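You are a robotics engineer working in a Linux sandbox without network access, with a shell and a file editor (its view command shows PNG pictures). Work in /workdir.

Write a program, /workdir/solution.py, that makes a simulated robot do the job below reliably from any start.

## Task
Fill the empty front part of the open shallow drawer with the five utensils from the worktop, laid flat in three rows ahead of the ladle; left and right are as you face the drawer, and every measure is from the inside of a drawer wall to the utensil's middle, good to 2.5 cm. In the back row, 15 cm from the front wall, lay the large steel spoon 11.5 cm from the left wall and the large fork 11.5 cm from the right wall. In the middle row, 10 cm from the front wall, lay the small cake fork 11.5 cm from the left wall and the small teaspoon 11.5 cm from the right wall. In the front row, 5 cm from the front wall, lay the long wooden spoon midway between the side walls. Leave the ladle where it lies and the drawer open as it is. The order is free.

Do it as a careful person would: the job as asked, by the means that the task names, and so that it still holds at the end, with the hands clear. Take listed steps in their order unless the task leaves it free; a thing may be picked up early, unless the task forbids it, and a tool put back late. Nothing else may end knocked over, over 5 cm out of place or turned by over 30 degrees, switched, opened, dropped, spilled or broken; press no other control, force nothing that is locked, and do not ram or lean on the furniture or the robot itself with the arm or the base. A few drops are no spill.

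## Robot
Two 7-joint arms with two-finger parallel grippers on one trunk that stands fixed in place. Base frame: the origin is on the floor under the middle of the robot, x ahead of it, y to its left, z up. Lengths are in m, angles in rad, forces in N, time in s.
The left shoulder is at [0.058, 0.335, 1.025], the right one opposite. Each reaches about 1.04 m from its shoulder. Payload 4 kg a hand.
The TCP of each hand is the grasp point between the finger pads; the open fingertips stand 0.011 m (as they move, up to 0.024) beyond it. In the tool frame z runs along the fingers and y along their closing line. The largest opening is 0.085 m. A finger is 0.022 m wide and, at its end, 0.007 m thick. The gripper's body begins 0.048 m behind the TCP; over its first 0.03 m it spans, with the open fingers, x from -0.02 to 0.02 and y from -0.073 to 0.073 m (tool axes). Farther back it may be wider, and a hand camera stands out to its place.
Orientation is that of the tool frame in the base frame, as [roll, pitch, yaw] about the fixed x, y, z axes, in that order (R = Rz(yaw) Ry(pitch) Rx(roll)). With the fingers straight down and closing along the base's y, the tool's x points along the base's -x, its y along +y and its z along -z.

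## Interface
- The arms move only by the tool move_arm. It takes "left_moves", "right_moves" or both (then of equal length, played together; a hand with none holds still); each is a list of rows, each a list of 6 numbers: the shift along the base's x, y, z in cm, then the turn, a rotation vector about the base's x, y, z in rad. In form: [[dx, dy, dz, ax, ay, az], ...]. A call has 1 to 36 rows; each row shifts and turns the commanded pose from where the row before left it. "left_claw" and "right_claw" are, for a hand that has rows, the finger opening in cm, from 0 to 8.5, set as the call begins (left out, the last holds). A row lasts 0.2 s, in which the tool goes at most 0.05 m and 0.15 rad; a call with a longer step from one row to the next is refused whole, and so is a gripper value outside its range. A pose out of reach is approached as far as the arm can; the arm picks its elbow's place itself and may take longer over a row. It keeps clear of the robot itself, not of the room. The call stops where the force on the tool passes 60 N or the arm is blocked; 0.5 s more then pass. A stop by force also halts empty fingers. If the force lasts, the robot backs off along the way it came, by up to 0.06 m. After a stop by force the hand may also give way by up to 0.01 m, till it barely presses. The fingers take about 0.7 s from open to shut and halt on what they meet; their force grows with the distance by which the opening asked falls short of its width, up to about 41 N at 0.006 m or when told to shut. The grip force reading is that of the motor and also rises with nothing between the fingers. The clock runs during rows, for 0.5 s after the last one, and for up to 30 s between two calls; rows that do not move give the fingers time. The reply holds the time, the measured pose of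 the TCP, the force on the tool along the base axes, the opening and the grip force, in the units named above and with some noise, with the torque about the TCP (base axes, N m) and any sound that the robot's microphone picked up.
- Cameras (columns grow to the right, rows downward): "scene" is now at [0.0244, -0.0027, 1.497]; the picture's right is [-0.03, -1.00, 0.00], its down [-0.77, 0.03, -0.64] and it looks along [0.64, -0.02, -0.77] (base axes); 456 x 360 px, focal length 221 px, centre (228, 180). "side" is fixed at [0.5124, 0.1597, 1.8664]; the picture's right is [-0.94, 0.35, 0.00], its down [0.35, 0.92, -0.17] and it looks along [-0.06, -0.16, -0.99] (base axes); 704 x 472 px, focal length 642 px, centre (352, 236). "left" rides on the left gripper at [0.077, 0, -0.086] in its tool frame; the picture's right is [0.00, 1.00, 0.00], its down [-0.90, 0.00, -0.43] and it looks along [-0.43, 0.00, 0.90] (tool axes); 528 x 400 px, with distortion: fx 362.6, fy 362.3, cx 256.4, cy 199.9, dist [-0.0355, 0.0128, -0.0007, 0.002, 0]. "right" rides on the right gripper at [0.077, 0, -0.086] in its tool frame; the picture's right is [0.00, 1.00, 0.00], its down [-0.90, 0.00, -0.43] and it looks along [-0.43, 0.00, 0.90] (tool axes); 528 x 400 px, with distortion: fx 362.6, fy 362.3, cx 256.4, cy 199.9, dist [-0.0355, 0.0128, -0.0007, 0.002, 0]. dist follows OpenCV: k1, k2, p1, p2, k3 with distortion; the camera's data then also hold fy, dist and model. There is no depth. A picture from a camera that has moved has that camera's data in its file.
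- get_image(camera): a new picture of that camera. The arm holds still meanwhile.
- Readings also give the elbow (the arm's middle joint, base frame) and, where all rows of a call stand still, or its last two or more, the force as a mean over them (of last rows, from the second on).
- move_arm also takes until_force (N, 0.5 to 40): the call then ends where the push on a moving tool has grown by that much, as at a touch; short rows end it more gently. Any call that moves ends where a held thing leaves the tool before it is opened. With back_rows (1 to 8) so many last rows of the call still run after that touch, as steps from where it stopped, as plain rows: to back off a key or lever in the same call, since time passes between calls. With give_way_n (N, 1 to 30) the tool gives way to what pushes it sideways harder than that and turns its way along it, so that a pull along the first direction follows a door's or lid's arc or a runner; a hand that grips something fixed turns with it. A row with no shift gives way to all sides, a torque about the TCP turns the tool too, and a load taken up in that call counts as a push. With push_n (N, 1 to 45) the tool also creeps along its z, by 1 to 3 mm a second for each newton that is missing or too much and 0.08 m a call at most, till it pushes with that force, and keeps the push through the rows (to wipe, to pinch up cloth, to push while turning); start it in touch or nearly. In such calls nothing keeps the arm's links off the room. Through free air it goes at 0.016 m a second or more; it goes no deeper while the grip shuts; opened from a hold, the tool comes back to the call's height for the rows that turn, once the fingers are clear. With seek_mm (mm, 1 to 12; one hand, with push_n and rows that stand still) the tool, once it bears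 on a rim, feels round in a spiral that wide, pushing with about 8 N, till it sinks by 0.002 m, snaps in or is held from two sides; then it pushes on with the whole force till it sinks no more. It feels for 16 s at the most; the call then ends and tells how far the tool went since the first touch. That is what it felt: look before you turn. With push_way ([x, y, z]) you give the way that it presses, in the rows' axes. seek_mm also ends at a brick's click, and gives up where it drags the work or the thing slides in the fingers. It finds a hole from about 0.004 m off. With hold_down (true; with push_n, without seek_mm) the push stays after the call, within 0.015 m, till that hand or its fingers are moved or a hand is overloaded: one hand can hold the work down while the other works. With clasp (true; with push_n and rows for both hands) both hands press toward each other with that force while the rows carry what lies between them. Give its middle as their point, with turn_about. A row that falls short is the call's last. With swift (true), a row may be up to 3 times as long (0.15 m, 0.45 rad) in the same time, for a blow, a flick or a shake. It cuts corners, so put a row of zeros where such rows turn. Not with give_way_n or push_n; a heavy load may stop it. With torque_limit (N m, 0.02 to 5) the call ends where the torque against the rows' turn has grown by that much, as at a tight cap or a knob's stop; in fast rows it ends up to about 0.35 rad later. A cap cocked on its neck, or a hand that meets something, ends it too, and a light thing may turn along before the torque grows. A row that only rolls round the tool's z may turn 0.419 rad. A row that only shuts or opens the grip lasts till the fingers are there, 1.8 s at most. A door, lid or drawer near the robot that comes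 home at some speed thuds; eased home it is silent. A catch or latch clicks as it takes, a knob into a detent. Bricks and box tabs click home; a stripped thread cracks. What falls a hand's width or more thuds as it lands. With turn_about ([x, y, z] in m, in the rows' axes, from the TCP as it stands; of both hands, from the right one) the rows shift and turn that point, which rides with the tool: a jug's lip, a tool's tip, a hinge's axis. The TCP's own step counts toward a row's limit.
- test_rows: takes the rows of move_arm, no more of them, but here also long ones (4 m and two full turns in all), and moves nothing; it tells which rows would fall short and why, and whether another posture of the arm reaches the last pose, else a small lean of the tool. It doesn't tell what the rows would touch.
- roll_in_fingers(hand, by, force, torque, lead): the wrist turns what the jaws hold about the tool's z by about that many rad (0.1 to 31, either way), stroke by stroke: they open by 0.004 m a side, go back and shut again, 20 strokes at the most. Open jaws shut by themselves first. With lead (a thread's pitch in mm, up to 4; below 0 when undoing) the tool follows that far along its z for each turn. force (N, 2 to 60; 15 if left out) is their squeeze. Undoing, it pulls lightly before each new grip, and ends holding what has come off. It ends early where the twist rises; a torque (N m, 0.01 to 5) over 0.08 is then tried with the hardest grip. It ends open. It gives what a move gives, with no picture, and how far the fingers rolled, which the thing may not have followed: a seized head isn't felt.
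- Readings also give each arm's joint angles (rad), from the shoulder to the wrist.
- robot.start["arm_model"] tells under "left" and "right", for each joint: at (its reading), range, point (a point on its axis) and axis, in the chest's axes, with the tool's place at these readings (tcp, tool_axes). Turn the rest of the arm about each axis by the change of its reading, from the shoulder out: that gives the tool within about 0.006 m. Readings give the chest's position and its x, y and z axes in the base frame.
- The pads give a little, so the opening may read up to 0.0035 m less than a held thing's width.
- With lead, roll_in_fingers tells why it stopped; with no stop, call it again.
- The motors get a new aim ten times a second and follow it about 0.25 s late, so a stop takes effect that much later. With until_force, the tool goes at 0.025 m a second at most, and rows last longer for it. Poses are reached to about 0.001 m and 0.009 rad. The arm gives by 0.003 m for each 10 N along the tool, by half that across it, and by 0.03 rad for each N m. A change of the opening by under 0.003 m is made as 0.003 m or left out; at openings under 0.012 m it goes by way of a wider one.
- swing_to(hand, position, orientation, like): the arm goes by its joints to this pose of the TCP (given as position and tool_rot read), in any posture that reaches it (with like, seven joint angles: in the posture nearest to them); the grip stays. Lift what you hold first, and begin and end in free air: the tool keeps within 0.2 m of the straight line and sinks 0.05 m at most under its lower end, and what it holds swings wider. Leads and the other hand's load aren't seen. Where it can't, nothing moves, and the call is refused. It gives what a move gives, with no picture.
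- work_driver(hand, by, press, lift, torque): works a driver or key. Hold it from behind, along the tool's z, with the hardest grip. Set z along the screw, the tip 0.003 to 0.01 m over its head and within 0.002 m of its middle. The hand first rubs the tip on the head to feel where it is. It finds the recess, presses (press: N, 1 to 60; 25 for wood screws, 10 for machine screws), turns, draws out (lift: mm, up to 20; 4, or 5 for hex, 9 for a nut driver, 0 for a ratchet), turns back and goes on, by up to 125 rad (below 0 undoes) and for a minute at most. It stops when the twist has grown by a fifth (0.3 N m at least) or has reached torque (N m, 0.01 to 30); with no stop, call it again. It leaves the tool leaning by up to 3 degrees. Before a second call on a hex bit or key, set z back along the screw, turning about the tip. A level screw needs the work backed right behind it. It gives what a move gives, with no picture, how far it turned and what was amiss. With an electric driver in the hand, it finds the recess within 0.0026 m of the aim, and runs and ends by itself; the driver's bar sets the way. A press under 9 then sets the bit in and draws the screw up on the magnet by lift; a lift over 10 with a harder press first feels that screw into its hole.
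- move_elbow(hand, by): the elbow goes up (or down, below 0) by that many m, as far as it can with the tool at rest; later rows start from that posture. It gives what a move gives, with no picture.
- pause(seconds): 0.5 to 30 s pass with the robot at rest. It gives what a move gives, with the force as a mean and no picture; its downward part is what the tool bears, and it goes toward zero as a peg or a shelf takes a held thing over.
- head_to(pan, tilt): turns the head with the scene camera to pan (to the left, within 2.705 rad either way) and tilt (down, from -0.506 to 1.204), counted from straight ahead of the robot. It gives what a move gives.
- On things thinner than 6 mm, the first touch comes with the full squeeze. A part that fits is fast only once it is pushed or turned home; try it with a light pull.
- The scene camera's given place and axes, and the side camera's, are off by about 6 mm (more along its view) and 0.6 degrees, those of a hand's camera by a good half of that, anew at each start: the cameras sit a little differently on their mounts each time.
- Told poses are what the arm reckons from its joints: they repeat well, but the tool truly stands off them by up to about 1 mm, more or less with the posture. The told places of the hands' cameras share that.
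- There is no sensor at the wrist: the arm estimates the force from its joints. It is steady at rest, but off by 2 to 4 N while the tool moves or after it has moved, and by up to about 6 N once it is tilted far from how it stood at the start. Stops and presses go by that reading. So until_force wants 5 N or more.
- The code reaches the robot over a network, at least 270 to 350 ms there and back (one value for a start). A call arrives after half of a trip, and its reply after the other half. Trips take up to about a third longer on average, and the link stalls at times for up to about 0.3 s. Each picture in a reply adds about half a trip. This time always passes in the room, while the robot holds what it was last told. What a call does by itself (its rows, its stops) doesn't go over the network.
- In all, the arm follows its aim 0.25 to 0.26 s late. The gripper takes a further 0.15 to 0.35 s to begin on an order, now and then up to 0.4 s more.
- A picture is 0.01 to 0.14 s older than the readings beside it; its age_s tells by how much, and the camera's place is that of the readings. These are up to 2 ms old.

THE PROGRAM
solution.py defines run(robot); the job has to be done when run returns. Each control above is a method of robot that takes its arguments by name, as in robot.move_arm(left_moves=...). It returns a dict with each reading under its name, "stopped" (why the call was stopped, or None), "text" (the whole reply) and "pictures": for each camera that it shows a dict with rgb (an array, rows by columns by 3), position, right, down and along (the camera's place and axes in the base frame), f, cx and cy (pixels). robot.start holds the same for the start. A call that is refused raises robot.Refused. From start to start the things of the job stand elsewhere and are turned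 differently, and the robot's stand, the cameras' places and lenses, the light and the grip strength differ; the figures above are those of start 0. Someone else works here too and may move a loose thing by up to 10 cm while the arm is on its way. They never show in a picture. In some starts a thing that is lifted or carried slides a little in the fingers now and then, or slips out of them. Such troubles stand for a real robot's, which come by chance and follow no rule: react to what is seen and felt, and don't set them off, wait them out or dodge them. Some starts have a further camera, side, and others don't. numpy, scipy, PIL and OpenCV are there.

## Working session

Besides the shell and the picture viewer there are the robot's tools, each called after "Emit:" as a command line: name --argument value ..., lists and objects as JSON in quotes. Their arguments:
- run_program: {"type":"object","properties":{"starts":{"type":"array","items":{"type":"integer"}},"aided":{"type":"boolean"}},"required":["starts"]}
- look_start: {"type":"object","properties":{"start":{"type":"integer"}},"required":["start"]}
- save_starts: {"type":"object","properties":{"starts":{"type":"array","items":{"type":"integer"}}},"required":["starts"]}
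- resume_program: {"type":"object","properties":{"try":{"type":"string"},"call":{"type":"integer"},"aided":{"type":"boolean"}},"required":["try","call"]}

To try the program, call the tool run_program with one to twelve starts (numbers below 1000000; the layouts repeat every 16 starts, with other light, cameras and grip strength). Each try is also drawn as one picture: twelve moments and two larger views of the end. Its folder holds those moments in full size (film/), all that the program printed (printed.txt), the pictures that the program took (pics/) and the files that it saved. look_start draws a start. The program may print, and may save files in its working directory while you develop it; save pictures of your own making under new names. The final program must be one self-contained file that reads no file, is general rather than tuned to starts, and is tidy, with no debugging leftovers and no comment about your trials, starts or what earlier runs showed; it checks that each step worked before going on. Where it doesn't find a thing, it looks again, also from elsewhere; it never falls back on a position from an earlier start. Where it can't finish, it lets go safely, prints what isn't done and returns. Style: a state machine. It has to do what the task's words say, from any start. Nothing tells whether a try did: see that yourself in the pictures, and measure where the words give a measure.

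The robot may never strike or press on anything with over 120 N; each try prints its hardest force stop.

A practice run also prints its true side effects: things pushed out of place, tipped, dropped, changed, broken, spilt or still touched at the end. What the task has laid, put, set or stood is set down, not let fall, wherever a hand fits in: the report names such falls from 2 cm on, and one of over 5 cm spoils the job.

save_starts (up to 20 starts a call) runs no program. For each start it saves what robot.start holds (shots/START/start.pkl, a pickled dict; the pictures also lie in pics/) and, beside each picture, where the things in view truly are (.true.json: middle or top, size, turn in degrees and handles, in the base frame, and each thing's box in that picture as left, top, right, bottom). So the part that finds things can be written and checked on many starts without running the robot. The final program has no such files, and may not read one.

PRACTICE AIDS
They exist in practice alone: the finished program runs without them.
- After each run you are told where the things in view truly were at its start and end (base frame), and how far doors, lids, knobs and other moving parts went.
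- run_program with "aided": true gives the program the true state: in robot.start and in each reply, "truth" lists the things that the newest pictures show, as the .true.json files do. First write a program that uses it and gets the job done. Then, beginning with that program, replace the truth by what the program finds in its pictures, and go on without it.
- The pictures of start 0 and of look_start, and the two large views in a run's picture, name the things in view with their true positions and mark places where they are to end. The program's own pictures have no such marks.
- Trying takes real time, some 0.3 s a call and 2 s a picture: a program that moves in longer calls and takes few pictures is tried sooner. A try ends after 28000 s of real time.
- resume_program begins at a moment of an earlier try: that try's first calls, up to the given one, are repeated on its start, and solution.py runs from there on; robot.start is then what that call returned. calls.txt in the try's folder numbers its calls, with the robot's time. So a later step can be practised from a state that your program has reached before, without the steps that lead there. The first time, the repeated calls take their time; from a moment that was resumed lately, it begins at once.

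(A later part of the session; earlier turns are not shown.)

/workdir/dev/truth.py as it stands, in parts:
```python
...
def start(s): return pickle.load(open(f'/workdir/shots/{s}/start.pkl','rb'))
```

View /workdir/dev/a.png

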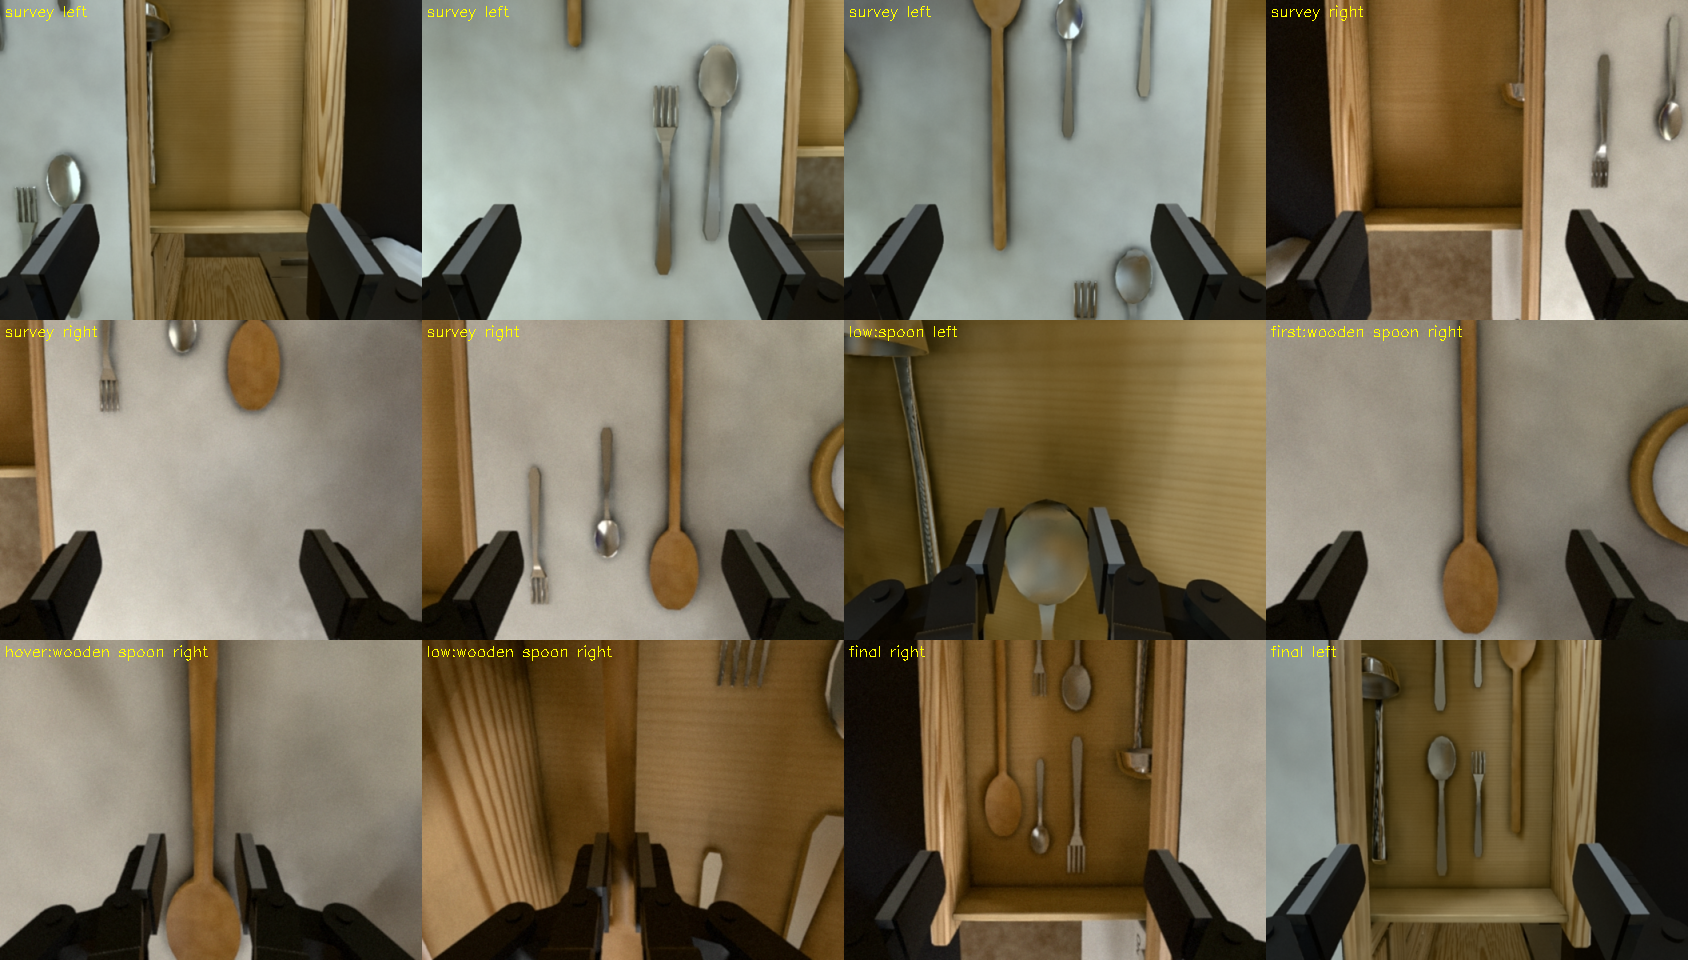

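```bash
cd /workdir && ls -la . src dev runs && cat src/10_models.py
```

```text
.:
total 56
drwxr-xr-x  8 agent agent  4096 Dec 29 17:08 .
drwxr-xr-x 22 root  root   4096 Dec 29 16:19 ..
drwxr-xr-x  2 agent agent  4096 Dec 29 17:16 dev
drwxr-xr-x  2 agent agent  4096 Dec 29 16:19 pics
drwxr-xr-x 15 agent agent  4096 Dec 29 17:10 runs
drwxr-xr-x 18 agent agent  4096 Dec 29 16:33 shots
-rw-r--r--  1 agent agent 22955 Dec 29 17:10 solution.py
drwxr-xr-x  2 agent agent  4096 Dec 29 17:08 src
drwxr-xr-x  3 agent agent  4096 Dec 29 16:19 start0

dev:
total 20724
drwxr-xr-x 2 agent agent    4096 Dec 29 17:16 .
drwxr-xr-x 8 agent agent    4096 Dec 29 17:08 ..
-rw-r--r-- 1 agent agent 2300838 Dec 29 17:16 a.png
-rw-r--r-- 1 agent agent    5170 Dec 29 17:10 aided_job.py
-rw-r--r-- 1 agent agent 3335685 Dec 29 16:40 b.png
-rw-r--r-- 1 agent agent    1905 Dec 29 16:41 common.py
-rw-r--r-- 1 agent agent     289 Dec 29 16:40 logm.py
-rw-r--r-- 1 agent agent     239 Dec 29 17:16 logs.py
-rw-r--r-- 1 agent agent 1753215 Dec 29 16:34 m_left0.png
-rw-r--r-- 1 agent agent 1671193 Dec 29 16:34 m_left1.png
-rw-r--r-- 1 agent agent 1674735 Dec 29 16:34 m_right0.png
-rw-r--r-- 1 agent agent 1656092 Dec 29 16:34 m_right1.png
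-rw-r--r-- 1 agent agent 2330773 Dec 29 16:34 m_scene0.png
-rw-r--r-- 1 agent agent 2239002 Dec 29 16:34 m_scene1.png
-rw-r--r-- 1 agent agent 2065108 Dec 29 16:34 m_side0.png
-rw-r--r-- 1 agent agent 2125804 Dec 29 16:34 m_side1.png
-rw-r--r-- 1 agent agent     976 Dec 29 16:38 mont.py
-rw-r--r-- 1 agent agent     760 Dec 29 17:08 plantest.py
-rw-r--r-- 1 agent agent     307 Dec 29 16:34 truth.py
-rw-r--r-- 1 agent agent    1405 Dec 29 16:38 vis.py

runs:
total 60
drwxr-xr-x 15 agent agent 4096 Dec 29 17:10 .
drwxr-xr-x  8 agent agent 4096 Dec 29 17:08 ..
drwxr-xr-x  4 agent agent 4096 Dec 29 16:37 002_start0
drwxr-xr-x  4 agent agent 4096 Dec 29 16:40 003_start0
drwxr-xr-x  4 agent agent 4096 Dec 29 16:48 004_start0
drwxr-xr-x  4 agent agent 4096 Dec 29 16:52 005_start0
drwxr-xr-x  4 agent agent 4096 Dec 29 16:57 006_start0
drwxr-xr-x  4 agent agent 4096 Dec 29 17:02 007_start0
drwxr-xr-x  4 agent agent 4096 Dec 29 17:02 007_start2
drwxr-xr-x  4 agent agent 4096 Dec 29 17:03 007_start6
drwxr-xr-x  4 agent agent 4096 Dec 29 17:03 007_start9
drwxr-xr-x  4 agent agent 4096 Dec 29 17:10 008_start1
drwxr-xr-x  4 agent agent 4096 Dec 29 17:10 008_start9
drwxr-xr-x  4 agent agent 4096 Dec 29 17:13 009_start1
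drwxr-xr-x  4 agent agent 4096 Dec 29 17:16 009_start9

src:
total 32
drwxr-xr-x 2 agent agent 4096 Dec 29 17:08 .
drwxr-xr-x 8 agent agent 4096 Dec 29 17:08 ..
-rw-r--r-- 1 agent agent 7366 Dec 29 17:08 10_models.py
-rw-r--r-- 1 agent agent 6307 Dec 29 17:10 20_arm.py
-rw-r--r-- 1 agent agent 4112 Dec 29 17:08 40_plan.py
"""Lays the five utensils from the worktop in three rows in the open drawer.

The drawer and the utensils are found by fitting their outlines to the edges in the
hand cameras' pictures. A state machine then takes one utensil at a time, sets it down
by touch, and ends by measuring all five against the drawer's walls.

Lengths are in metres and angles in radians. A hand's pose is [x, y, z, yaw, roll, tilt]:
with roll and tilt zero the fingers point down and the camera is on the side `yaw`;
roll leans the hand about that direction, and tilt raises the camera's side.
"""
from dataclasses import dataclass, replace
from enum import Enum, auto
from itertools import product

import cv2
import numpy as np
from scipy.ndimage import map_coordinates
from scipy.optimize import minimize
from scipy.spatial.transform import Rotation

UP = np.array([0.0, 0.0, 1.0])
FINGERS_DOWN = np.diag([1.0, -1.0, -1.0])

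# The drawer's shape: inner half width, and its walls' heights over the floor and thicknesses.
HALF_WIDTH = 0.2265
SIDE_HEIGHT, SIDE_THICKNESS = 0.070, 0.009
FRONT_HEIGHT, FRONT_THICKNESS = 0.090, 0.019
WORKTOP_THICKNESS, TRIM_WIDTH = 0.040, 0.016
# The ladle may lie anywhere behind the back row, so the hand keeps out of this cylinder.
LADLE_DISTANCE, LADLE_RADIUS = 0.232, 0.037

FROM_SIDE_WALL = 0.115
WELL_PLACED, TOLERANCE, WELL_ALIGNED = 0.013, 0.025, np.radians(10)

FULL_OPENING = 0.085
RELEASE_GAP = 0.009
ARM_REACH, HAND_LENGTH = 0.715, 0.31
TRAVEL_HEIGHT = 0.04
HOVER_HEIGHT = 0.03
TOUCH_FORCE = 5.0
MAX_PICKS = 6


def wrap(angle, period=2 * np.pi):
    return (angle + period / 2) % period - period / 2


def heading(yaw):
    return np.array([np.cos(yaw), np.sin(yaw), 0.0])


def turn_about_z(yaw):
    return np.column_stack([heading(yaw), heading(yaw + np.pi / 2), UP])


def along_lines(corners, step):
    """Evenly spread points on a polyline, and its direction at each of them."""
    corners = np.asarray(corners, float)
    at = np.r_[0, np.cumsum(np.linalg.norm(np.diff(corners, axis=0), axis=1))]
    count = max(1, round(at[-1] / step))
    marks = (np.arange(count) + 0.5) * at[-1] / count
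    piece = np.searchsorted(at, marks) - 1
    ways = (corners[piece + 1] - corners[piece]) / np.diff(at)[piece, None]
    return corners[piece] + ways * (marks - at[piece])[:, None], ways


# ---------------------------------------------------------------- the things


class Utensil:
    """A utensil's shape and its place in the drawer.

    `profile` lists (distance from the middle toward the head, half width, height) from the
    handle's end to the head's. `grips` lists (distance, width), the surest first: the steel
    handles are wedges that squeeze out of the fingertips, so the heads are gripped.
    """

    def __init__(self, name, row, side, profile, grips):
        self.name, self.row, self.side, self.grips = name, row, side, grips
        self.profile = np.array(profile, float)
        self.length = self.profile[-1, 0] - self.profile[0, 0]
        loop = np.vstack([self.profile, self.profile[::-1] * [1, -1, 1], self.profile[:1]])
        self.outline, self.ways = along_lines(loop, 0.002)


def oval(start, end, half_width, height):
    angles = np.linspace(0.25, np.pi - 0.15, 11)
    middle, radius = (start + end) / 2, (end - start) / 2
    return [(middle - radius * np.cos(a), half_width * np.sin(a), height) for a in angles]


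def steel_handle(scale):
    return [(-0.095 * scale, 0.004 * scale, 0.002), (-0.083 * scale, 0.008 * scale, 0.002),
            (0.025 * scale, 0.003 * scale, 0.009)]


def spoon_profile(scale):
    return steel_handle(scale) + oval(0.036 * scale, 0.0955 * scale, 0.019 * scale, 0.006)


def fork_profile(scale):
    return steel_handle(scale) + [(0.043 * scale, 0.007 * scale, 0.004),
                                  (0.055 * scale, 0.012 * scale, 0.002),
                                  (0.095 * scale, 0.012 * scale, 0.004)]


# Back row first, so that the fingers never have to open between two laid rows.
UTENSILS = [
    Utensil("spoon", 0.15, 1, spoon_profile(1.0),
            [(0.063, 0.038), (0.053, 0.037), (0.078, 0.036)]),
    Utensil("fork", 0.15, -1, fork_profile(1.0),
            [(0.060, 0.024), (0.045, 0.024), (0.078, 0.024)]),
    Utensil("cake fork", 0.10, 1, fork_profile(0.763),
            [(0.047, 0.018), (0.035, 0.018), (0.058, 0.018), (0.0, 0.010)]),
    Utensil("teaspoon", 0.10, -1, spoon_profile(0.686),
            [(0.044, 0.026), (0.052, 0.026), (0.0, 0.010)]),
    Utensil("wooden spoon", 0.05, 0,
            [(-0.1495, 0.007, 0.006)] + oval(0.066, 0.1495, 0.024, 0.008),
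            [(0.030, 0.013), (0.0, 0.013), (0.045, 0.013), (-0.03, 0.013), (0.108, 0.048)]),
]


@dataclass(frozen=True, eq=False)
class Sighting:
    """Where a utensil lies: its middle on the surface below it, and its head's direction."""
    utensil: Utensil
    middle: np.ndarray
    yaw: float
    score: float = 0.0

    def point(self, distance):
        return self.middle + distance * heading(self.yaw)

    def outline(self):
        return self.middle + self.utensil.outline @ turn_about_z(self.yaw).T

    def shift_from(self, other):
        """How far the end that moved most lies from where it lay in the other sighting."""
        ends = (-self.utensil.length / 2, self.utensil.length / 2)
        return max(np.linalg.norm(self.point(s) - other.point(s)) for s in ends)


@dataclass(frozen=True)
class Kitchen:
    """The drawer and the worktop. Local axes: from the middle of the front wall's inside,
    u toward the back, v to the left, and z as in the base frame."""
    x: float
    y: float
    yaw: float
    floor: float
    top: float
    edge: float

    def to_base(self, local):
        return np.asarray(local) @ turn_about_z(self.yaw).T + [self.x, self.y, 0.0]

    def to_local(self, points):
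        return (np.asarray(points) - [self.x, self.y, 0.0]) @ turn_about_z(self.yaw)

    def in_drawer(self, point):
        return point[2] < (self.floor + self.top) / 2

    def goal(self, utensil):
        return self.to_base([utensil.row, utensil.side * (HALF_WIDTH - FROM_SIDE_WALL), self.floor])

    def misplacement(self, sighting):
        """Distance from the utensil's goal, and its angle to the row."""
        if not self.in_drawer(sighting.middle):
            return np.inf, np.inf
        distance = np.linalg.norm((sighting.middle - self.goal(sighting.utensil))[:2])
        return distance, abs(wrap(sighting.yaw - self.yaw - np.pi / 2, np.pi))

    def clearance(self, points):
        """Least distance of points in or over the drawer from its walls, worktop and ladle."""
        local = self.to_local(points).reshape(-1, 3)
        local[:, 1] = np.abs(local[:, 1])
        boxes = [((-FRONT_THICKNESS, -1, 0), (0, 1, self.floor + FRONT_HEIGHT)),
                 ((0, HALF_WIDTH, 0), (1, HALF_WIDTH + SIDE_THICKNESS, self.floor + SIDE_HEIGHT)),
                 ((self.edge, -1, self.top - WORKTOP_THICKNESS), (1, 1, self.top))]
        ladle = np.hypot(local[:, 0] - LADLE_DISTANCE, local[:, 2] - self.floor - LADLE_RADIUS)
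        least = ladle.min() - LADLE_RADIUS
        for low, high in boxes:
            out = np.maximum(low - local, local - high)
            signed = np.linalg.norm(np.maximum(out, 0), axis=1) + np.minimum(out.max(axis=1), 0)
            least = min(least, signed.min())
        return least
```

```bash
cd /workdir && cat src/20_arm.py src/40_plan.py
```

```text
# ---------------------------------------------------------------- the arms


class Blocked(Exception):
    """A move was stopped or fell short."""


class Dropped(Exception):
    """The held utensil has left the fingers."""


def tool_axes(pose):
    yaw, roll, tilt = pose[3:]
    return Rotation.from_euler("ZXY", [yaw, roll, -tilt]).as_matrix() @ FINGERS_DOWN


def tip_depth(opening):
    """How far the fingertips stand beyond the TCP; they swing on links 57 mm long."""
    return np.sqrt(0.0568 ** 2 - (opening / 2 - 0.0054) ** 2) - 0.0327


def hand_points(opening):
    """Points on the fingers, the hand's body and its camera, in tool axes."""
    half, tip = opening / 2, tip_depth(opening)
    finger = [(0.011, half + 0.007, tip), (0.011, half + 0.014, tip - 0.02),
              (0.014, half + 0.018, tip - 0.04), (0.018, half + 0.032, tip - 0.05),
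              (0.020, 0.068, -0.072), (0.020, 0.066, -0.085), (0.035, 0.040, -0.095),
              (0.035, 0.040, -0.2)]
    body = [(0.02, 0, -0.048), (0.045, 0, -0.08), (0.045, 0, -0.2)]
    camera = [(0.045, 0.024, -0.10), (0.098, 0.024, -0.075), (0.11, 0.024, -0.105)]
    finger, body, camera = (along_lines(part, 0.005)[0] for part in (finger, body, camera))
    return np.vstack([finger * [a, b, 1] for a in (1, -1) for b in (1, -1)]
                     + [body, body * [-1, 1, 1], camera, camera * [1, -1, 1]])


def touching_pose(point, angles, opening):
    """The pose with the fingers round a utensil lying at `point`, one tip on its surface."""
    x, y, z = tool_axes([0, 0, 0, *angles]).T
    tips_height = 0.011 * abs(x[2]) + (opening / 2 + 0.007) * abs(y[2])
    tips = point + 0.004 * UP + z * (tips_height - 0.004) / z[2]
    return np.r_[tips - z * tip_depth(opening), angles]


def raised(pose, height):
    """The pose drawn back to this much higher, in the plane in which the hand is rolled."""
    aside = heading(pose[3] + np.pi / 2) * np.tan(pose[4])
    return pose + np.r_[(UP - aside) * height, 0, 0, 0]


class Arm:
    def __init__(self, robot, name):
        self.robot, self.name = robot, name
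        self.side = 1 if name == "left" else -1
        # With the camera on the inner side, the wrist can turn far either way.
        self.inward = -self.side * np.pi / 2
        self.shoulder = np.add(robot.start["chest position"],
                               robot.start["arm_model"][name]["point"][1])
        self.holding = False
        self.camera_shift = np.zeros(3)
        self.read(robot.start)

    def read(self, reply):
        self.axes = Rotation.from_euler("xyz", reply[self.name + "_tool_rot"]).as_matrix()
        yaw, roll, pitch = Rotation.from_matrix(self.axes @ FINGERS_DOWN).as_euler("ZXY")
        self.pose = np.r_[reply[self.name + "_position"], self.near_inward(yaw), roll, -pitch]
        self.opening = reply[self.name + "_gripper_width"]
        self.squeeze = reply[self.name + "_grasp_force"]

    def near_inward(self, yaw):
        return self.inward + wrap(yaw - self.inward)

    def overreach(self, pose):
        """By how much the wrist would be too far from the shoulder."""
        wrist = pose[:3] - HAND_LENGTH * tool_axes(pose)[:, 2]
        return np.linalg.norm(wrist - self.shoulder) - ARM_REACH

    def send(self, rows, opening=None, **options):
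        options[self.name + "_moves"] = [[float(value) for value in row] for row in rows]
        if opening is not None:
            options[self.name + "_claw"] = float(np.clip(opening * 100, 0, FULL_OPENING * 100))
        reply = self.robot.move_arm(**options)
        self.read(reply)
        stopped = reply["stopped"] or ""
        if self.holding and ("left the tool" in stopped or self.opening < 0.004):
            self.holding = False
            raise Dropped
        return stopped

    @staticmethod
    def rows_through(path):
        turns = Rotation.from_matrix([tool_axes(pose) for pose in path])
        return np.hstack([np.diff(np.array(path)[:, :3], axis=0) * 100,
                          (turns[1:] * turns[:-1].inv()).as_rotvec()])

    def move(self, *goals, opening=None, exact=True):
        """Goes through the goals, starting and stopping gently at each."""
        stride = 0.02 if self.holding else 0.03
        path = [self.pose]
        for goal in goals:
            start, change = path[-1], goal - path[-1]
            count = int(max(np.linalg.norm(change[:3]) / stride, np.abs(change[3:]).sum() / 0.09)) + 1
            path += [start + change * (3 - 2 * k) * k * k for k in np.arange(1, count + 1) / count]
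        rows = self.rows_through(path)
        for first in range(0, len(rows), 36):
            stopped = self.send(rows[first:first + 36], opening)
            if stopped:
                raise Blocked(stopped)
        miss = self.pose - goals[-1]
        if exact and (np.linalg.norm(miss[:3]) > 0.008 or np.abs(miss[3:]).max() > 0.06):
            raise Blocked("the pose is out of reach")

    def feel_toward(self, goal):
        """Creeps toward the goal; tells whether the hand touched something on the way."""
        count = min(36, int(np.linalg.norm((goal - self.pose)[:3]) / 0.004) + 1)
        rows = self.rows_through(np.linspace(self.pose, goal, count + 1))
        return bool(self.send(rows, until_force=TOUCH_FORCE))

    def nudge(self, height):
        """Shifts the commanded pose, also against a surface."""
        self.send(self.rows_through([self.pose, raised(self.pose, height)]))

    def set_opening(self, opening):
        return self.send([np.zeros(6)], opening)

    def look(self):
        return View(self.robot.get_image(camera=self.name)["pictures"][self.name], self)

    def viewing_pose(self, point, distance, yaw=None):
        """A pose within reach from which the camera looks at a point from nearly above."""
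        yaw = self.inward if yaw is None else yaw
        options = []
        for roll, tilt in product(np.radians(range(-35, 36, 5)), np.radians([-10, 0, 10, 20, 30])):
            axes = tool_axes([0, 0, 0, yaw, roll, tilt])
            sight = axes @ [-0.38, 0, 0.925]
            pose = np.r_[point - distance * sight - axes @ [0.077, 0, -0.086], yaw, roll, tilt]
            options.append((100 * max(self.overreach(pose), 0) + sight[2], pose))
        return min(options, key=lambda option: option[0])[1]


# ---------------------------------------------------------------- planning


@dataclass(frozen=True, eq=False)
class Grasp:
    arm: Arm
    distance: float  # of the grip from the utensil's middle, toward its head
    width: float
    opening: float
    flipped: bool  # the camera is on the handle's side
    pose: np.ndarray
    cost: float


def shortfall(have, want):
    """A cost that grows quickly as a clearance falls under what is wanted."""
    return (max(want - have, 0) / 0.004) ** 2


def drawer_clearance(kitchen, pose, points):
    placed = points @ tool_axes(pose).T
    return kitchen.clearance([placed + raised(pose, height)[:3]
                              for height in (0, 0.025, 0.05, 0.075, 0.1)])


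def finger_clearance(point, yaw, opening, neighbours):
    """Distance between the open fingers' footprint and the other utensils."""
    if not len(neighbours):
        return np.inf
    local = np.abs((neighbours - point) @ turn_about_z(yaw))[:, :2]
    return (local - [0.012, opening / 2 + 0.010]).max(axis=1).min()


def plan_placing(kitchen, grasp, utensil, distance):
    """The pose and cost of laying the utensil, rolled no more than the furniture demands."""
    arm, tilt = grasp.arm, grasp.pose[5]
    yaw = arm.inward + kitchen.yaw
    point = kitchen.goal(utensil) + heading(yaw) * (-distance if grasp.flipped else distance)
    points = hand_points(grasp.width + RELEASE_GAP)
    options = []
    for roll in np.radians(range(-24, 25, 4)):
        pose = touching_pose(point, (yaw, roll, tilt), grasp.width)
        cost = (shortfall(drawer_clearance(kitchen, pose, points), 0.015)
                + shortfall(-arm.overreach(pose), 0.0) + 2 * abs(roll))
        options.append((pose, cost))
    return min(options, key=lambda option: option[1])


def plan_grasp(kitchen, arms, sighting, others, failed_grips=()):
    """The best arm, grip, opening and lean for taking a utensil and laying it at its goal."""
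    utensil, in_drawer = sighting.utensil, kitchen.in_drawer(sighting.middle)
    neighbours = [other.outline() for other in others
                  if kitchen.in_drawer(other.middle) == in_drawer]
    neighbours = np.vstack(neighbours) if neighbours else []
    options = []
    for rank, (distance, width) in enumerate(utensil.grips):
        point = sighting.point(distance)
        crowding, opening = min(
            (shortfall(finger_clearance(point, sighting.yaw, width + gap, neighbours), 0.005)
             + 0.2 * shortfall(gap, 0.018), width + gap) for gap in (0.009, 0.012, 0.015, 0.018))
        grip_cost = 0.5 * rank + crowding + 1.2 * list(failed_grips).count(distance)
        for arm, flipped in product(arms, (False, True)):
            yaw = arm.near_inward(sighting.yaw + flipped * np.pi)
            if abs(yaw - arm.inward) > np.radians(100):
                continue
            for roll, tilt in product(np.radians(range(-32, 33, 4)), np.radians(range(-24, 25, 8))):
                pose = touching_pose(point, (yaw, roll, tilt), opening)
                overreach = arm.overreach(raised(pose, 0.005 + TRAVEL_HEIGHT))
                # A roll lifts one fingertip off the surface, the more so on a wide grip.
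                cost = (grip_cost + shortfall(-overreach, 0.0) + 2 * overreach + 1.5 * abs(tilt)
                        + 2 * abs(roll) + (roll * (width + 0.007) / 0.004) ** 2)
                options.append(Grasp(arm, distance, width, opening, flipped, pose, cost))

    best, placing_costs = None, {}
    for grasp in sorted(options, key=lambda option: option.cost):
        if best is not None and grasp.cost > best.cost:
            break
        key = grasp.arm.name, grasp.distance, grasp.flipped, grasp.pose[5]
        if key not in placing_costs:
            placing_costs[key] = plan_placing(kitchen, grasp, utensil, grasp.distance)[1]
        cost = grasp.cost + placing_costs[key]
        if in_drawer:
            cost += shortfall(drawer_clearance(kitchen, grasp.pose, hand_points(grasp.opening)), 0.01)
        if best is None or cost < best.cost:
            best = replace(grasp, cost=cost)
    return best
```

```bash
cd /workdir && cat dev/aided_job.py; cat dev/logs.py dev/vis.py dev/truth.py dev/mont.py
```

```text
import pickle
LOG=[]
class View:
    def __init__(s,p,arm): s.p=p
class Spy:
    def __init__(s,r): s.r=r; s.start=r.start; s.Refused=r.Refused; s.truth={}; s.tag=''; s.note(r.start)
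    def note(s,rep):
        for t in rep.get('truth') or []: s.truth[t['name']]=t
    def move_arm(s,**k):
        rep=s.r.move_arm(**k); s.t=rep['time']; s.last={k:v for k,v in rep.items() if k not in('pictures','text','truth')}
        if rep['stopped'] and 'as much as was asked' not in rep['stopped']: print('   stop',rep['time'],rep['stopped'][:90])
        return rep
    def get_image(s,camera):
        rep=s.r.get_image(camera=camera); s.note(rep)
        p=dict(rep['pictures'][camera]); p['png']=cv2.imencode('.png',p.pop('rgb'))[1]
        LOG.append((s.tag,camera,p,dict(s.last,truth=rep.get('truth'),known=dict(s.truth))))
        return rep
def run(robot):
    robot=Spy(robot)
    try: job(robot)
    finally: pickle.dump(LOG,open('log.pkl','wb'))
def job(robot):
    arms=[Arm(robot,'left'),Arm(robot,'right')]
    d=robot.truth['pan unit drawer']['top']
    K=Kitchen(d[0]-0.232,d[1],0.0,0.764,0.9,0.22)
    def sight(u):
        t=robot.truth[u.name]; c=np.array(t['centre']); c[2]=K.top if c[2]>0.86 else K.floor
        return Sighting(u,c,np.radians(t['yaw']))
    def look(a,tag): robot.tag=tag; return a.look()
    def park(a): a.move(np.array([0.30,0.50*a.side,1.12,a.inward,0,0]),opening=FULL_OPENING)
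    def inhand(a,u,tag):
        look(a,tag+':'+u.name); t=robot.truth[u.name]
        print('  ',tag,np.round((np.array(t['centre'])-a.pose[:3])@a.axes,4),'yaw',round(np.degrees(wrap(np.radians(t['yaw'])-a.pose[3],np.pi)),1),'tilt',t['tilt'],'w',a.opening,a.squeeze)
    park(arms[1])
    for a in arms:
        for x,y,z,dist in [(0.36,0.12,0.8,0.42),(0.60,0.22,0.9,0.29),(0.60,0.02,0.9,0.29)]:
            a.move(a.viewing_pose(np.array([x,y*a.side,z]),dist),opening=FULL_OPENING,exact=False); look(a,'survey')
        park(a)
    active=None
    for u in UTENSILS:
      for attempt in range(4):
        try:
            others=[sight(o) for o in UTENSILS if o is not u]
            g=plan_grasp(K,arms,sight(u),others); a=g.arm
            if active not in (None,a): park(active)
            active=a
            s=sight(u); deep=K.in_drawer(s.middle)
            a.move(a.viewing_pose(s.middle,0.36 if deep else 0.25,g.pose[3]),opening=FULL_OPENING,exact=False); look(a,'first:'+u.name)
            for k in range(3):
                s2=sight(u)
                if s2.shift_from(s)>0.003: print('   MOVED',u.name,k,robot.t,s2.middle-s.middle,np.degrees(s2.yaw-s.yaw))
                elif k: break
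                s=s2
                g=plan_grasp(K,[a],s,[sight(o) for o in UTENSILS if o is not u])
                a.move(raised(g.pose,K.top-s.middle[2]+0.06),raised(g.pose,HOVER_HEIGHT),opening=g.opening); look(a,'hover:'+u.name)
            print(u.name,a.name,'t',robot.t,'grip',g.distance,'open',round(g.opening,3),'ang',np.degrees(g.pose[3:]).round(),'cost',round(g.cost,2))
            a.move(raised(g.pose,0.01))
            touched=a.feel_toward(raised(g.pose,-0.008)); dz=a.pose[2]-g.pose[2]
            a.nudge(-0.003-(g.opening-g.width)/2*abs(np.sin(g.pose[4])))
            a.set_opening(0.0); print('   touch',touched,round(dz,4),'w',a.opening,a.squeeze)
            a.holding=True
            lift=raised(g.pose,K.top-s.middle[2]+TRAVEL_HEIGHT+0.005)
            a.move(raised(g.pose,0.015),lift,exact=False)
            inhand(a,u,'lifted')
            place,cost=plan_placing(K,g,u,g.distance)
            above=raised(place,K.top-K.floor+TRAVEL_HEIGHT)
            way=[above]
            if not deep:
                loc=K.to_local(above[:3]); loc[0]=min(K.to_local(lift[:3])[0],K.edge+0.06)
                way.insert(0,np.r_[K.to_base(loc),above[3],0,above[5]])
            a.move(*way); inhand(a,u,'above')
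            a.move(raised(place,HOVER_HEIGHT)); inhand(a,u,'low')
            touched=a.feel_toward(raised(place,-0.008)); dz=a.pose[2]-place[2]
            a.nudge(0.002); inhand(a,u,'down'); a.holding=False
            a.set_opening(a.opening+RELEASE_GAP)
            a.move(raised(place,HOVER_HEIGHT),above)
            a.move(a.viewing_pose(K.goal(u),0.34),opening=FULL_OPENING); look(a,'laid:'+u.name)
            t=robot.truth[u.name]
            print('   placed roll',np.degrees(place[4]).round(),'cost',round(cost,2),touched,round(dz,4),'err',np.round(sight(u).middle-K.goal(u),4),t['yaw'],t['tilt'],t['foot_top_z'])
            break
        except Dropped:
            print('   DROPPED',robot.t,a.pose[:3].round(3))
            p=a.pose.copy(); a.move(raised(p,max(0,K.top+0.08-p[2])))
            for z in (K.top,K.floor):
                if (K.to_local(p[:3])[0]>K.edge-0.03) if z==K.top else (K.to_local(p[:3])[0]<K.edge+0.03):
                    a.move(a.viewing_pose(np.r_[p[:2],z],0.34),opening=FULL_OPENING,exact=False); look(a,'dropped:'+u.name)
            print('   ',robot.truth[u.name])
    for a in (active,[x for x in arms if x is not active][0]):
        a.move(a.viewing_pose(K.to_base([0.11,0.08*a.side,K.floor]),0.40),opening=FULL_OPENING); look(a,'final'); park(a)
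    print('end',robot.t)
import pickle,cv2,numpy as np
def load_log(d):
    L=pickle.load(open(f'/workdir/runs/{d}/log.pkl','rb')); out=[]
    for tag,cam,p,r in L:
        p=dict(p); p['rgb']=cv2.imdecode(p.pop('png'),1); out.append((tag,cam,p,r))
    return out
import numpy as np, cv2, json
def load(path):
    d=json.load(open(path+'.json')); d={k:(np.array(v) if isinstance(v,list) else v) for k,v in d.items()}
    d['rgb']=cv2.imread(path+'.png')[...,::-1].copy(); return d
def project(p,P):
    d=np.asarray(P,float)-p['position']; z=d@p['along']; x=d@p['right']/z; y=d@p['down']/z
    if 'dist' in p:
        k1,k2,p1,p2,k3=p['dist']; r2=np.minimum(x*x+y*y,2); k=1+r2*(k1+r2*(k2+r2*k3))
        x,y=x*k+2*p1*x*y+p2*(r2+2*x*x), y*k+p1*(r2+2*y*y)+2*p2*x*y
    return np.stack([p['cx']+p['f']*x,p['cy']+p.get('fy',p['f'])*y],-1)
def ray(p,u,v):
    K=np.array([[p['f'],0,p['cx']],[0,p.get('fy',p['f']),p['cy']],[0,0,1.]])
    x,y=cv2.undistortPoints(np.array([[[u,v]]],float),K,p.get('dist',np.zeros(5)))[0,0]
    return p['along']+x*p['right']+y*p['down']
def hit(p,u,v,z):
    d=ray(p,u,v); return p['position']+d*(z-p['position'][2])/d[2]
def tri(obs):
    A=np.zeros((3,3));b=np.zeros(3)
    for p,u,v in obs:
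        d=ray(p,u,v); d/=np.linalg.norm(d); M=np.eye(3)-np.outer(d,d); A+=M; b+=M@p['position']
    return np.linalg.solve(A,b)
def ortho(p,z,x0,x1,y0,y1,res=0.001):
    """rows: x from x1 down to x0; cols: y from y1 down to y0"""
    X,Y=np.meshgrid(np.arange(x1,x0,-res),np.arange(y1,y0,-res),indexing='ij')
    uv=project(p,np.dstack([X,Y,np.full_like(X,z)])).astype(np.float32)
    return cv2.remap(p['rgb'],uv[...,0],uv[...,1],cv2.INTER_CUBIC)
import json,glob,pickle,numpy as np
def things(s):
    d={}
    for f in sorted(glob.glob(f'/workdir/shots/{s}/pics/*.true.json')):
        for t in json.load(open(f))['things']:
            d.setdefault(t['name'],t)
    return d
def start(s): return pickle.load(open(f'/workdir/shots/{s}/start.pkl','rb'))
import cv2,sys,numpy as np
def mont(ims,cols,out,size=None,labels=None):
    if size: ims=[cv2.resize(i,size,interpolation=cv2.INTER_AREA if size[0]<i.shape[1] else cv2.INTER_CUBIC) for i in ims]
    h=max(i.shape[0] for i in ims); w=max(i.shape[1] for i in ims)
    rows=(len(ims)+cols-1)//cols; M=np.zeros((rows*h,cols*w,3),np.uint8)
    for k,i in enumerate(ims):
        if i.ndim==2: i=np.dstack([i]*3)
        i=np.ascontiguousarray(i).copy()
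        if labels: cv2.putText(i,str(labels[k]),(4,16),0,0.5,(255,255,0),1)
        M[k//cols*h:k//cols*h+i.shape[0],k%cols*w:k%cols*w+i.shape[1]]=i
    cv2.imwrite(out,M[...,::-1])
if __name__=='__main__':
    out,cols,scale=sys.argv[1],int(sys.argv[2]),float(sys.argv[3])
    ims=[cv2.imread(f)[...,::-1] for f in sys.argv[4:]]
    ims=[cv2.resize(i,None,fx=scale,fy=scale,interpolation=cv2.INTER_AREA if scale<1 else cv2.INTER_CUBIC) for i in ims]
    mont(ims,cols,out,labels=[f.split('/')[-1][:-4] for f in sys.argv[4:]])
```

```bash
cd /workdir && grep -E "touch|placed|left t|right t" runs/009_start9/printed.txt | head -20; python3 -c "
import sys; sys.path.insert(0,'dev')
from truth import *
s=start(0); print(s.keys()); print(s['arm_model']['left']['range'], s['arm_model']['right']['range']); print({k:(v if k!='rgb' else v.shape) for k,v in s['pictures']['scene'].items()}); print({k:(v if k!='rgb' else v.shape) for k,v in s['pictures']['left'].items()})
for k in range(16):
    s=start(k); print(k, np.round(s['left_position'],2), np.round(s['right_position'],2), s['head pan, tilt'], s['pictures']['scene']['f'], s['pictures']['left']['f'], s['pictures']['left']['rgb'].shape)
"
```

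```text
spoon left t 41.1 grip 0.078 open 0.054 ang [-90.   0.   0.] cost 1.24
   touch True -0.0007 w 0.0372 25.1
   placed roll 16.0 cost 0.56 True -0.0011 err [0.     0.0015 0.    ] -91.0 0 [0.764, 0.774]
fork left t 74.3 grip 0.06 open 0.042 ang [-90.   0.   0.] cost 0.15
   touch True -0.0006 w 0.024 24.5
   placed roll 12.0 cost 0.42 True -0.0011 err [ 0.001  -0.0005  0.    ] -90.0 0 [0.764, 0.774]
cake fork right t 118.1 grip 0.047 open 0.036 ang [93.  0.  0.] cost -0.42
   touch True 0.0004 w 0.0184 24.8
   placed roll 0.0 cost 0.0 True 0.0001 err [ 0.     -0.0015  0.    ] -90.0 0 [0.764, 0.774]
teaspoon right t 151.2 grip 0.044 open 0.044 ang [90.  0.  0.] cost -0.17
   touch True 0.0006 w 0.0256 25.0
   placed roll 0.0 cost 0.0 True 0.0003 err [ 0.     -0.0005  0.    ] -90.0 0 [0.764, 0.774]
wooden spoon right t 184.0 grip 0.03 open 0.031 ang [90.  0.  0.] cost 0.53
   touch True 0.0005 w 0.0112 24.0
   placed roll 16.0 cost 0.56 True -0.0011 err [ 0.    -0.001  0.   ] -90.0 13 [0.759, 0.785]
dict_keys(['stopped', 'text', 'time', 'left_position', 'left_tool_rot', 'left_contact_force', 'left_moment', 'left_gripper_width', 'left_grasp_force', 'left_joint angles', 'left_elbow', 'right_position', 'right_tool_rot', 'right_contact_force', 'right_moment', 'right_gripper_width', 'right_grasp_force', 'right_joint angles', 'right_elbow', 'chest position', 'chest axes', 'head pan, tilt', 'pictures', 'arm_model'])
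[[-3.05433, 3.05433], [-2.19911, 2.19911], [-3.05433, 3.05433], [0.03491, 2.53073], [-3.05433, 3.05433], [-2.04204, 2.04204], [-3.05433, 3.05433]] [[-3.05433, 3.05433], [-2.19911, 2.19911], [-3.05433, 3.05433], [0.03491, 2.53073], [-3.05433, 3.05433], [-2.04204, 2.04204], [-3.05433, 3.05433]]
{'position': array([ 0.0244, -0.0027,  1.497 ]), 'right': array([-0.0331, -0.9995,  0.    ]), 'down': array([-0.7692,  0.0255, -0.6385]), 'along': array([ 0.6382, -0.0211, -0.7696]), 'f': 220.9, 'cx': 228.0, 'cy': 180.0, 'age_s': 0.029, 'rgb': (360, 456, 3)}
{'position': array([0.3343, 0.2075, 1.2437]), 'right': array([ 0.0013,  1.    , -0.001 ]), 'down': array([ 9.036e-01, -7.000e-04,  4.284e-01]), 'along': array([ 0.4284, -0.0015, -0.9036]), 'f': 362.6, 'cx': 256.4, 'cy': 199.9, 'fy': 362.3, 'dist': array([-0.0355,  0.0128, -0.0007,  0.002 ,  0.    ]), 'model': 'radial', 'age_s': 0.041, 'rgb': (400, 528, 3)}
0 [0.41 0.21 1.16] [ 0.35 -0.13  1.17] [-0.033, 0.878] 220.9 362.6 (400, 528, 3)
1 [0.45 0.11 1.13] [ 0.4  -0.22  1.16] [-0.052, 0.979] 201.2 362.6 (400, 528, 3)
2 [0.39 0.25 1.16] [ 0.36 -0.1   1.17] [0.291, 0.918] 170.3 362.6 (400, 528, 3)
3 [0.36 0.12 1.18] [ 0.34 -0.16  1.16] [0.017, 0.824] 170.7 362.6 (400, 528, 3)
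4 [0.4  0.22 1.12] [ 0.44 -0.14  1.14] [0.012, 0.894] 219.5 362.6 (400, 528, 3)
5 [0.36 0.1  1.17] [ 0.33 -0.18  1.2 ] [0.098, 0.84] 174.5 362.6 (400, 528, 3)
6 [0.42 0.19 1.11] [ 0.35 -0.14  1.19] [-0.199, 1.045] 177.4 362.6 (400, 528, 3)
7 [0.39 0.24 1.14] [ 0.37 -0.09  1.18] [0.318, 0.941] 190.9 362.6 (400, 528, 3)
8 [0.35 0.14 1.18] [ 0.34 -0.15  1.19] [0.12, 0.888] 235.0 362.6 (400, 528, 3)
9 [0.4  0.22 1.1 ] [ 0.43 -0.17  1.13] [0.12, 1.127] 185.8 362.6 (400, 528, 3)
10 [0.42 0.18 1.12] [ 0.33 -0.17  1.19] [0.009, 1.014] 208.9 362.6 (400, 528, 3)
11 [0.36 0.11 1.19] [ 0.41 -0.2   1.15] [-0.211, 0.846] 178.4 362.6 (400, 528, 3)
12 [0.43 0.16 1.12] [ 0.35 -0.13  1.17] [-0.089, 0.897] 174.9 362.6 (400, 528, 3)
13 [0.39 0.24 1.14] [ 0.36 -0.1   1.15] [-0.07, 0.981] 201.1 362.6 (400, 528, 3)
14 [0.36 0.12 1.19] [ 0.35 -0.14  1.16] [-0.093, 0.976] 221.4 362.6 (400, 528, 3)
15 [0.42 0.19 1.09] [ 0.44 -0.15  1.13] [0.312, 0.853] 198.5 362.6 (400, 528, 3)
```

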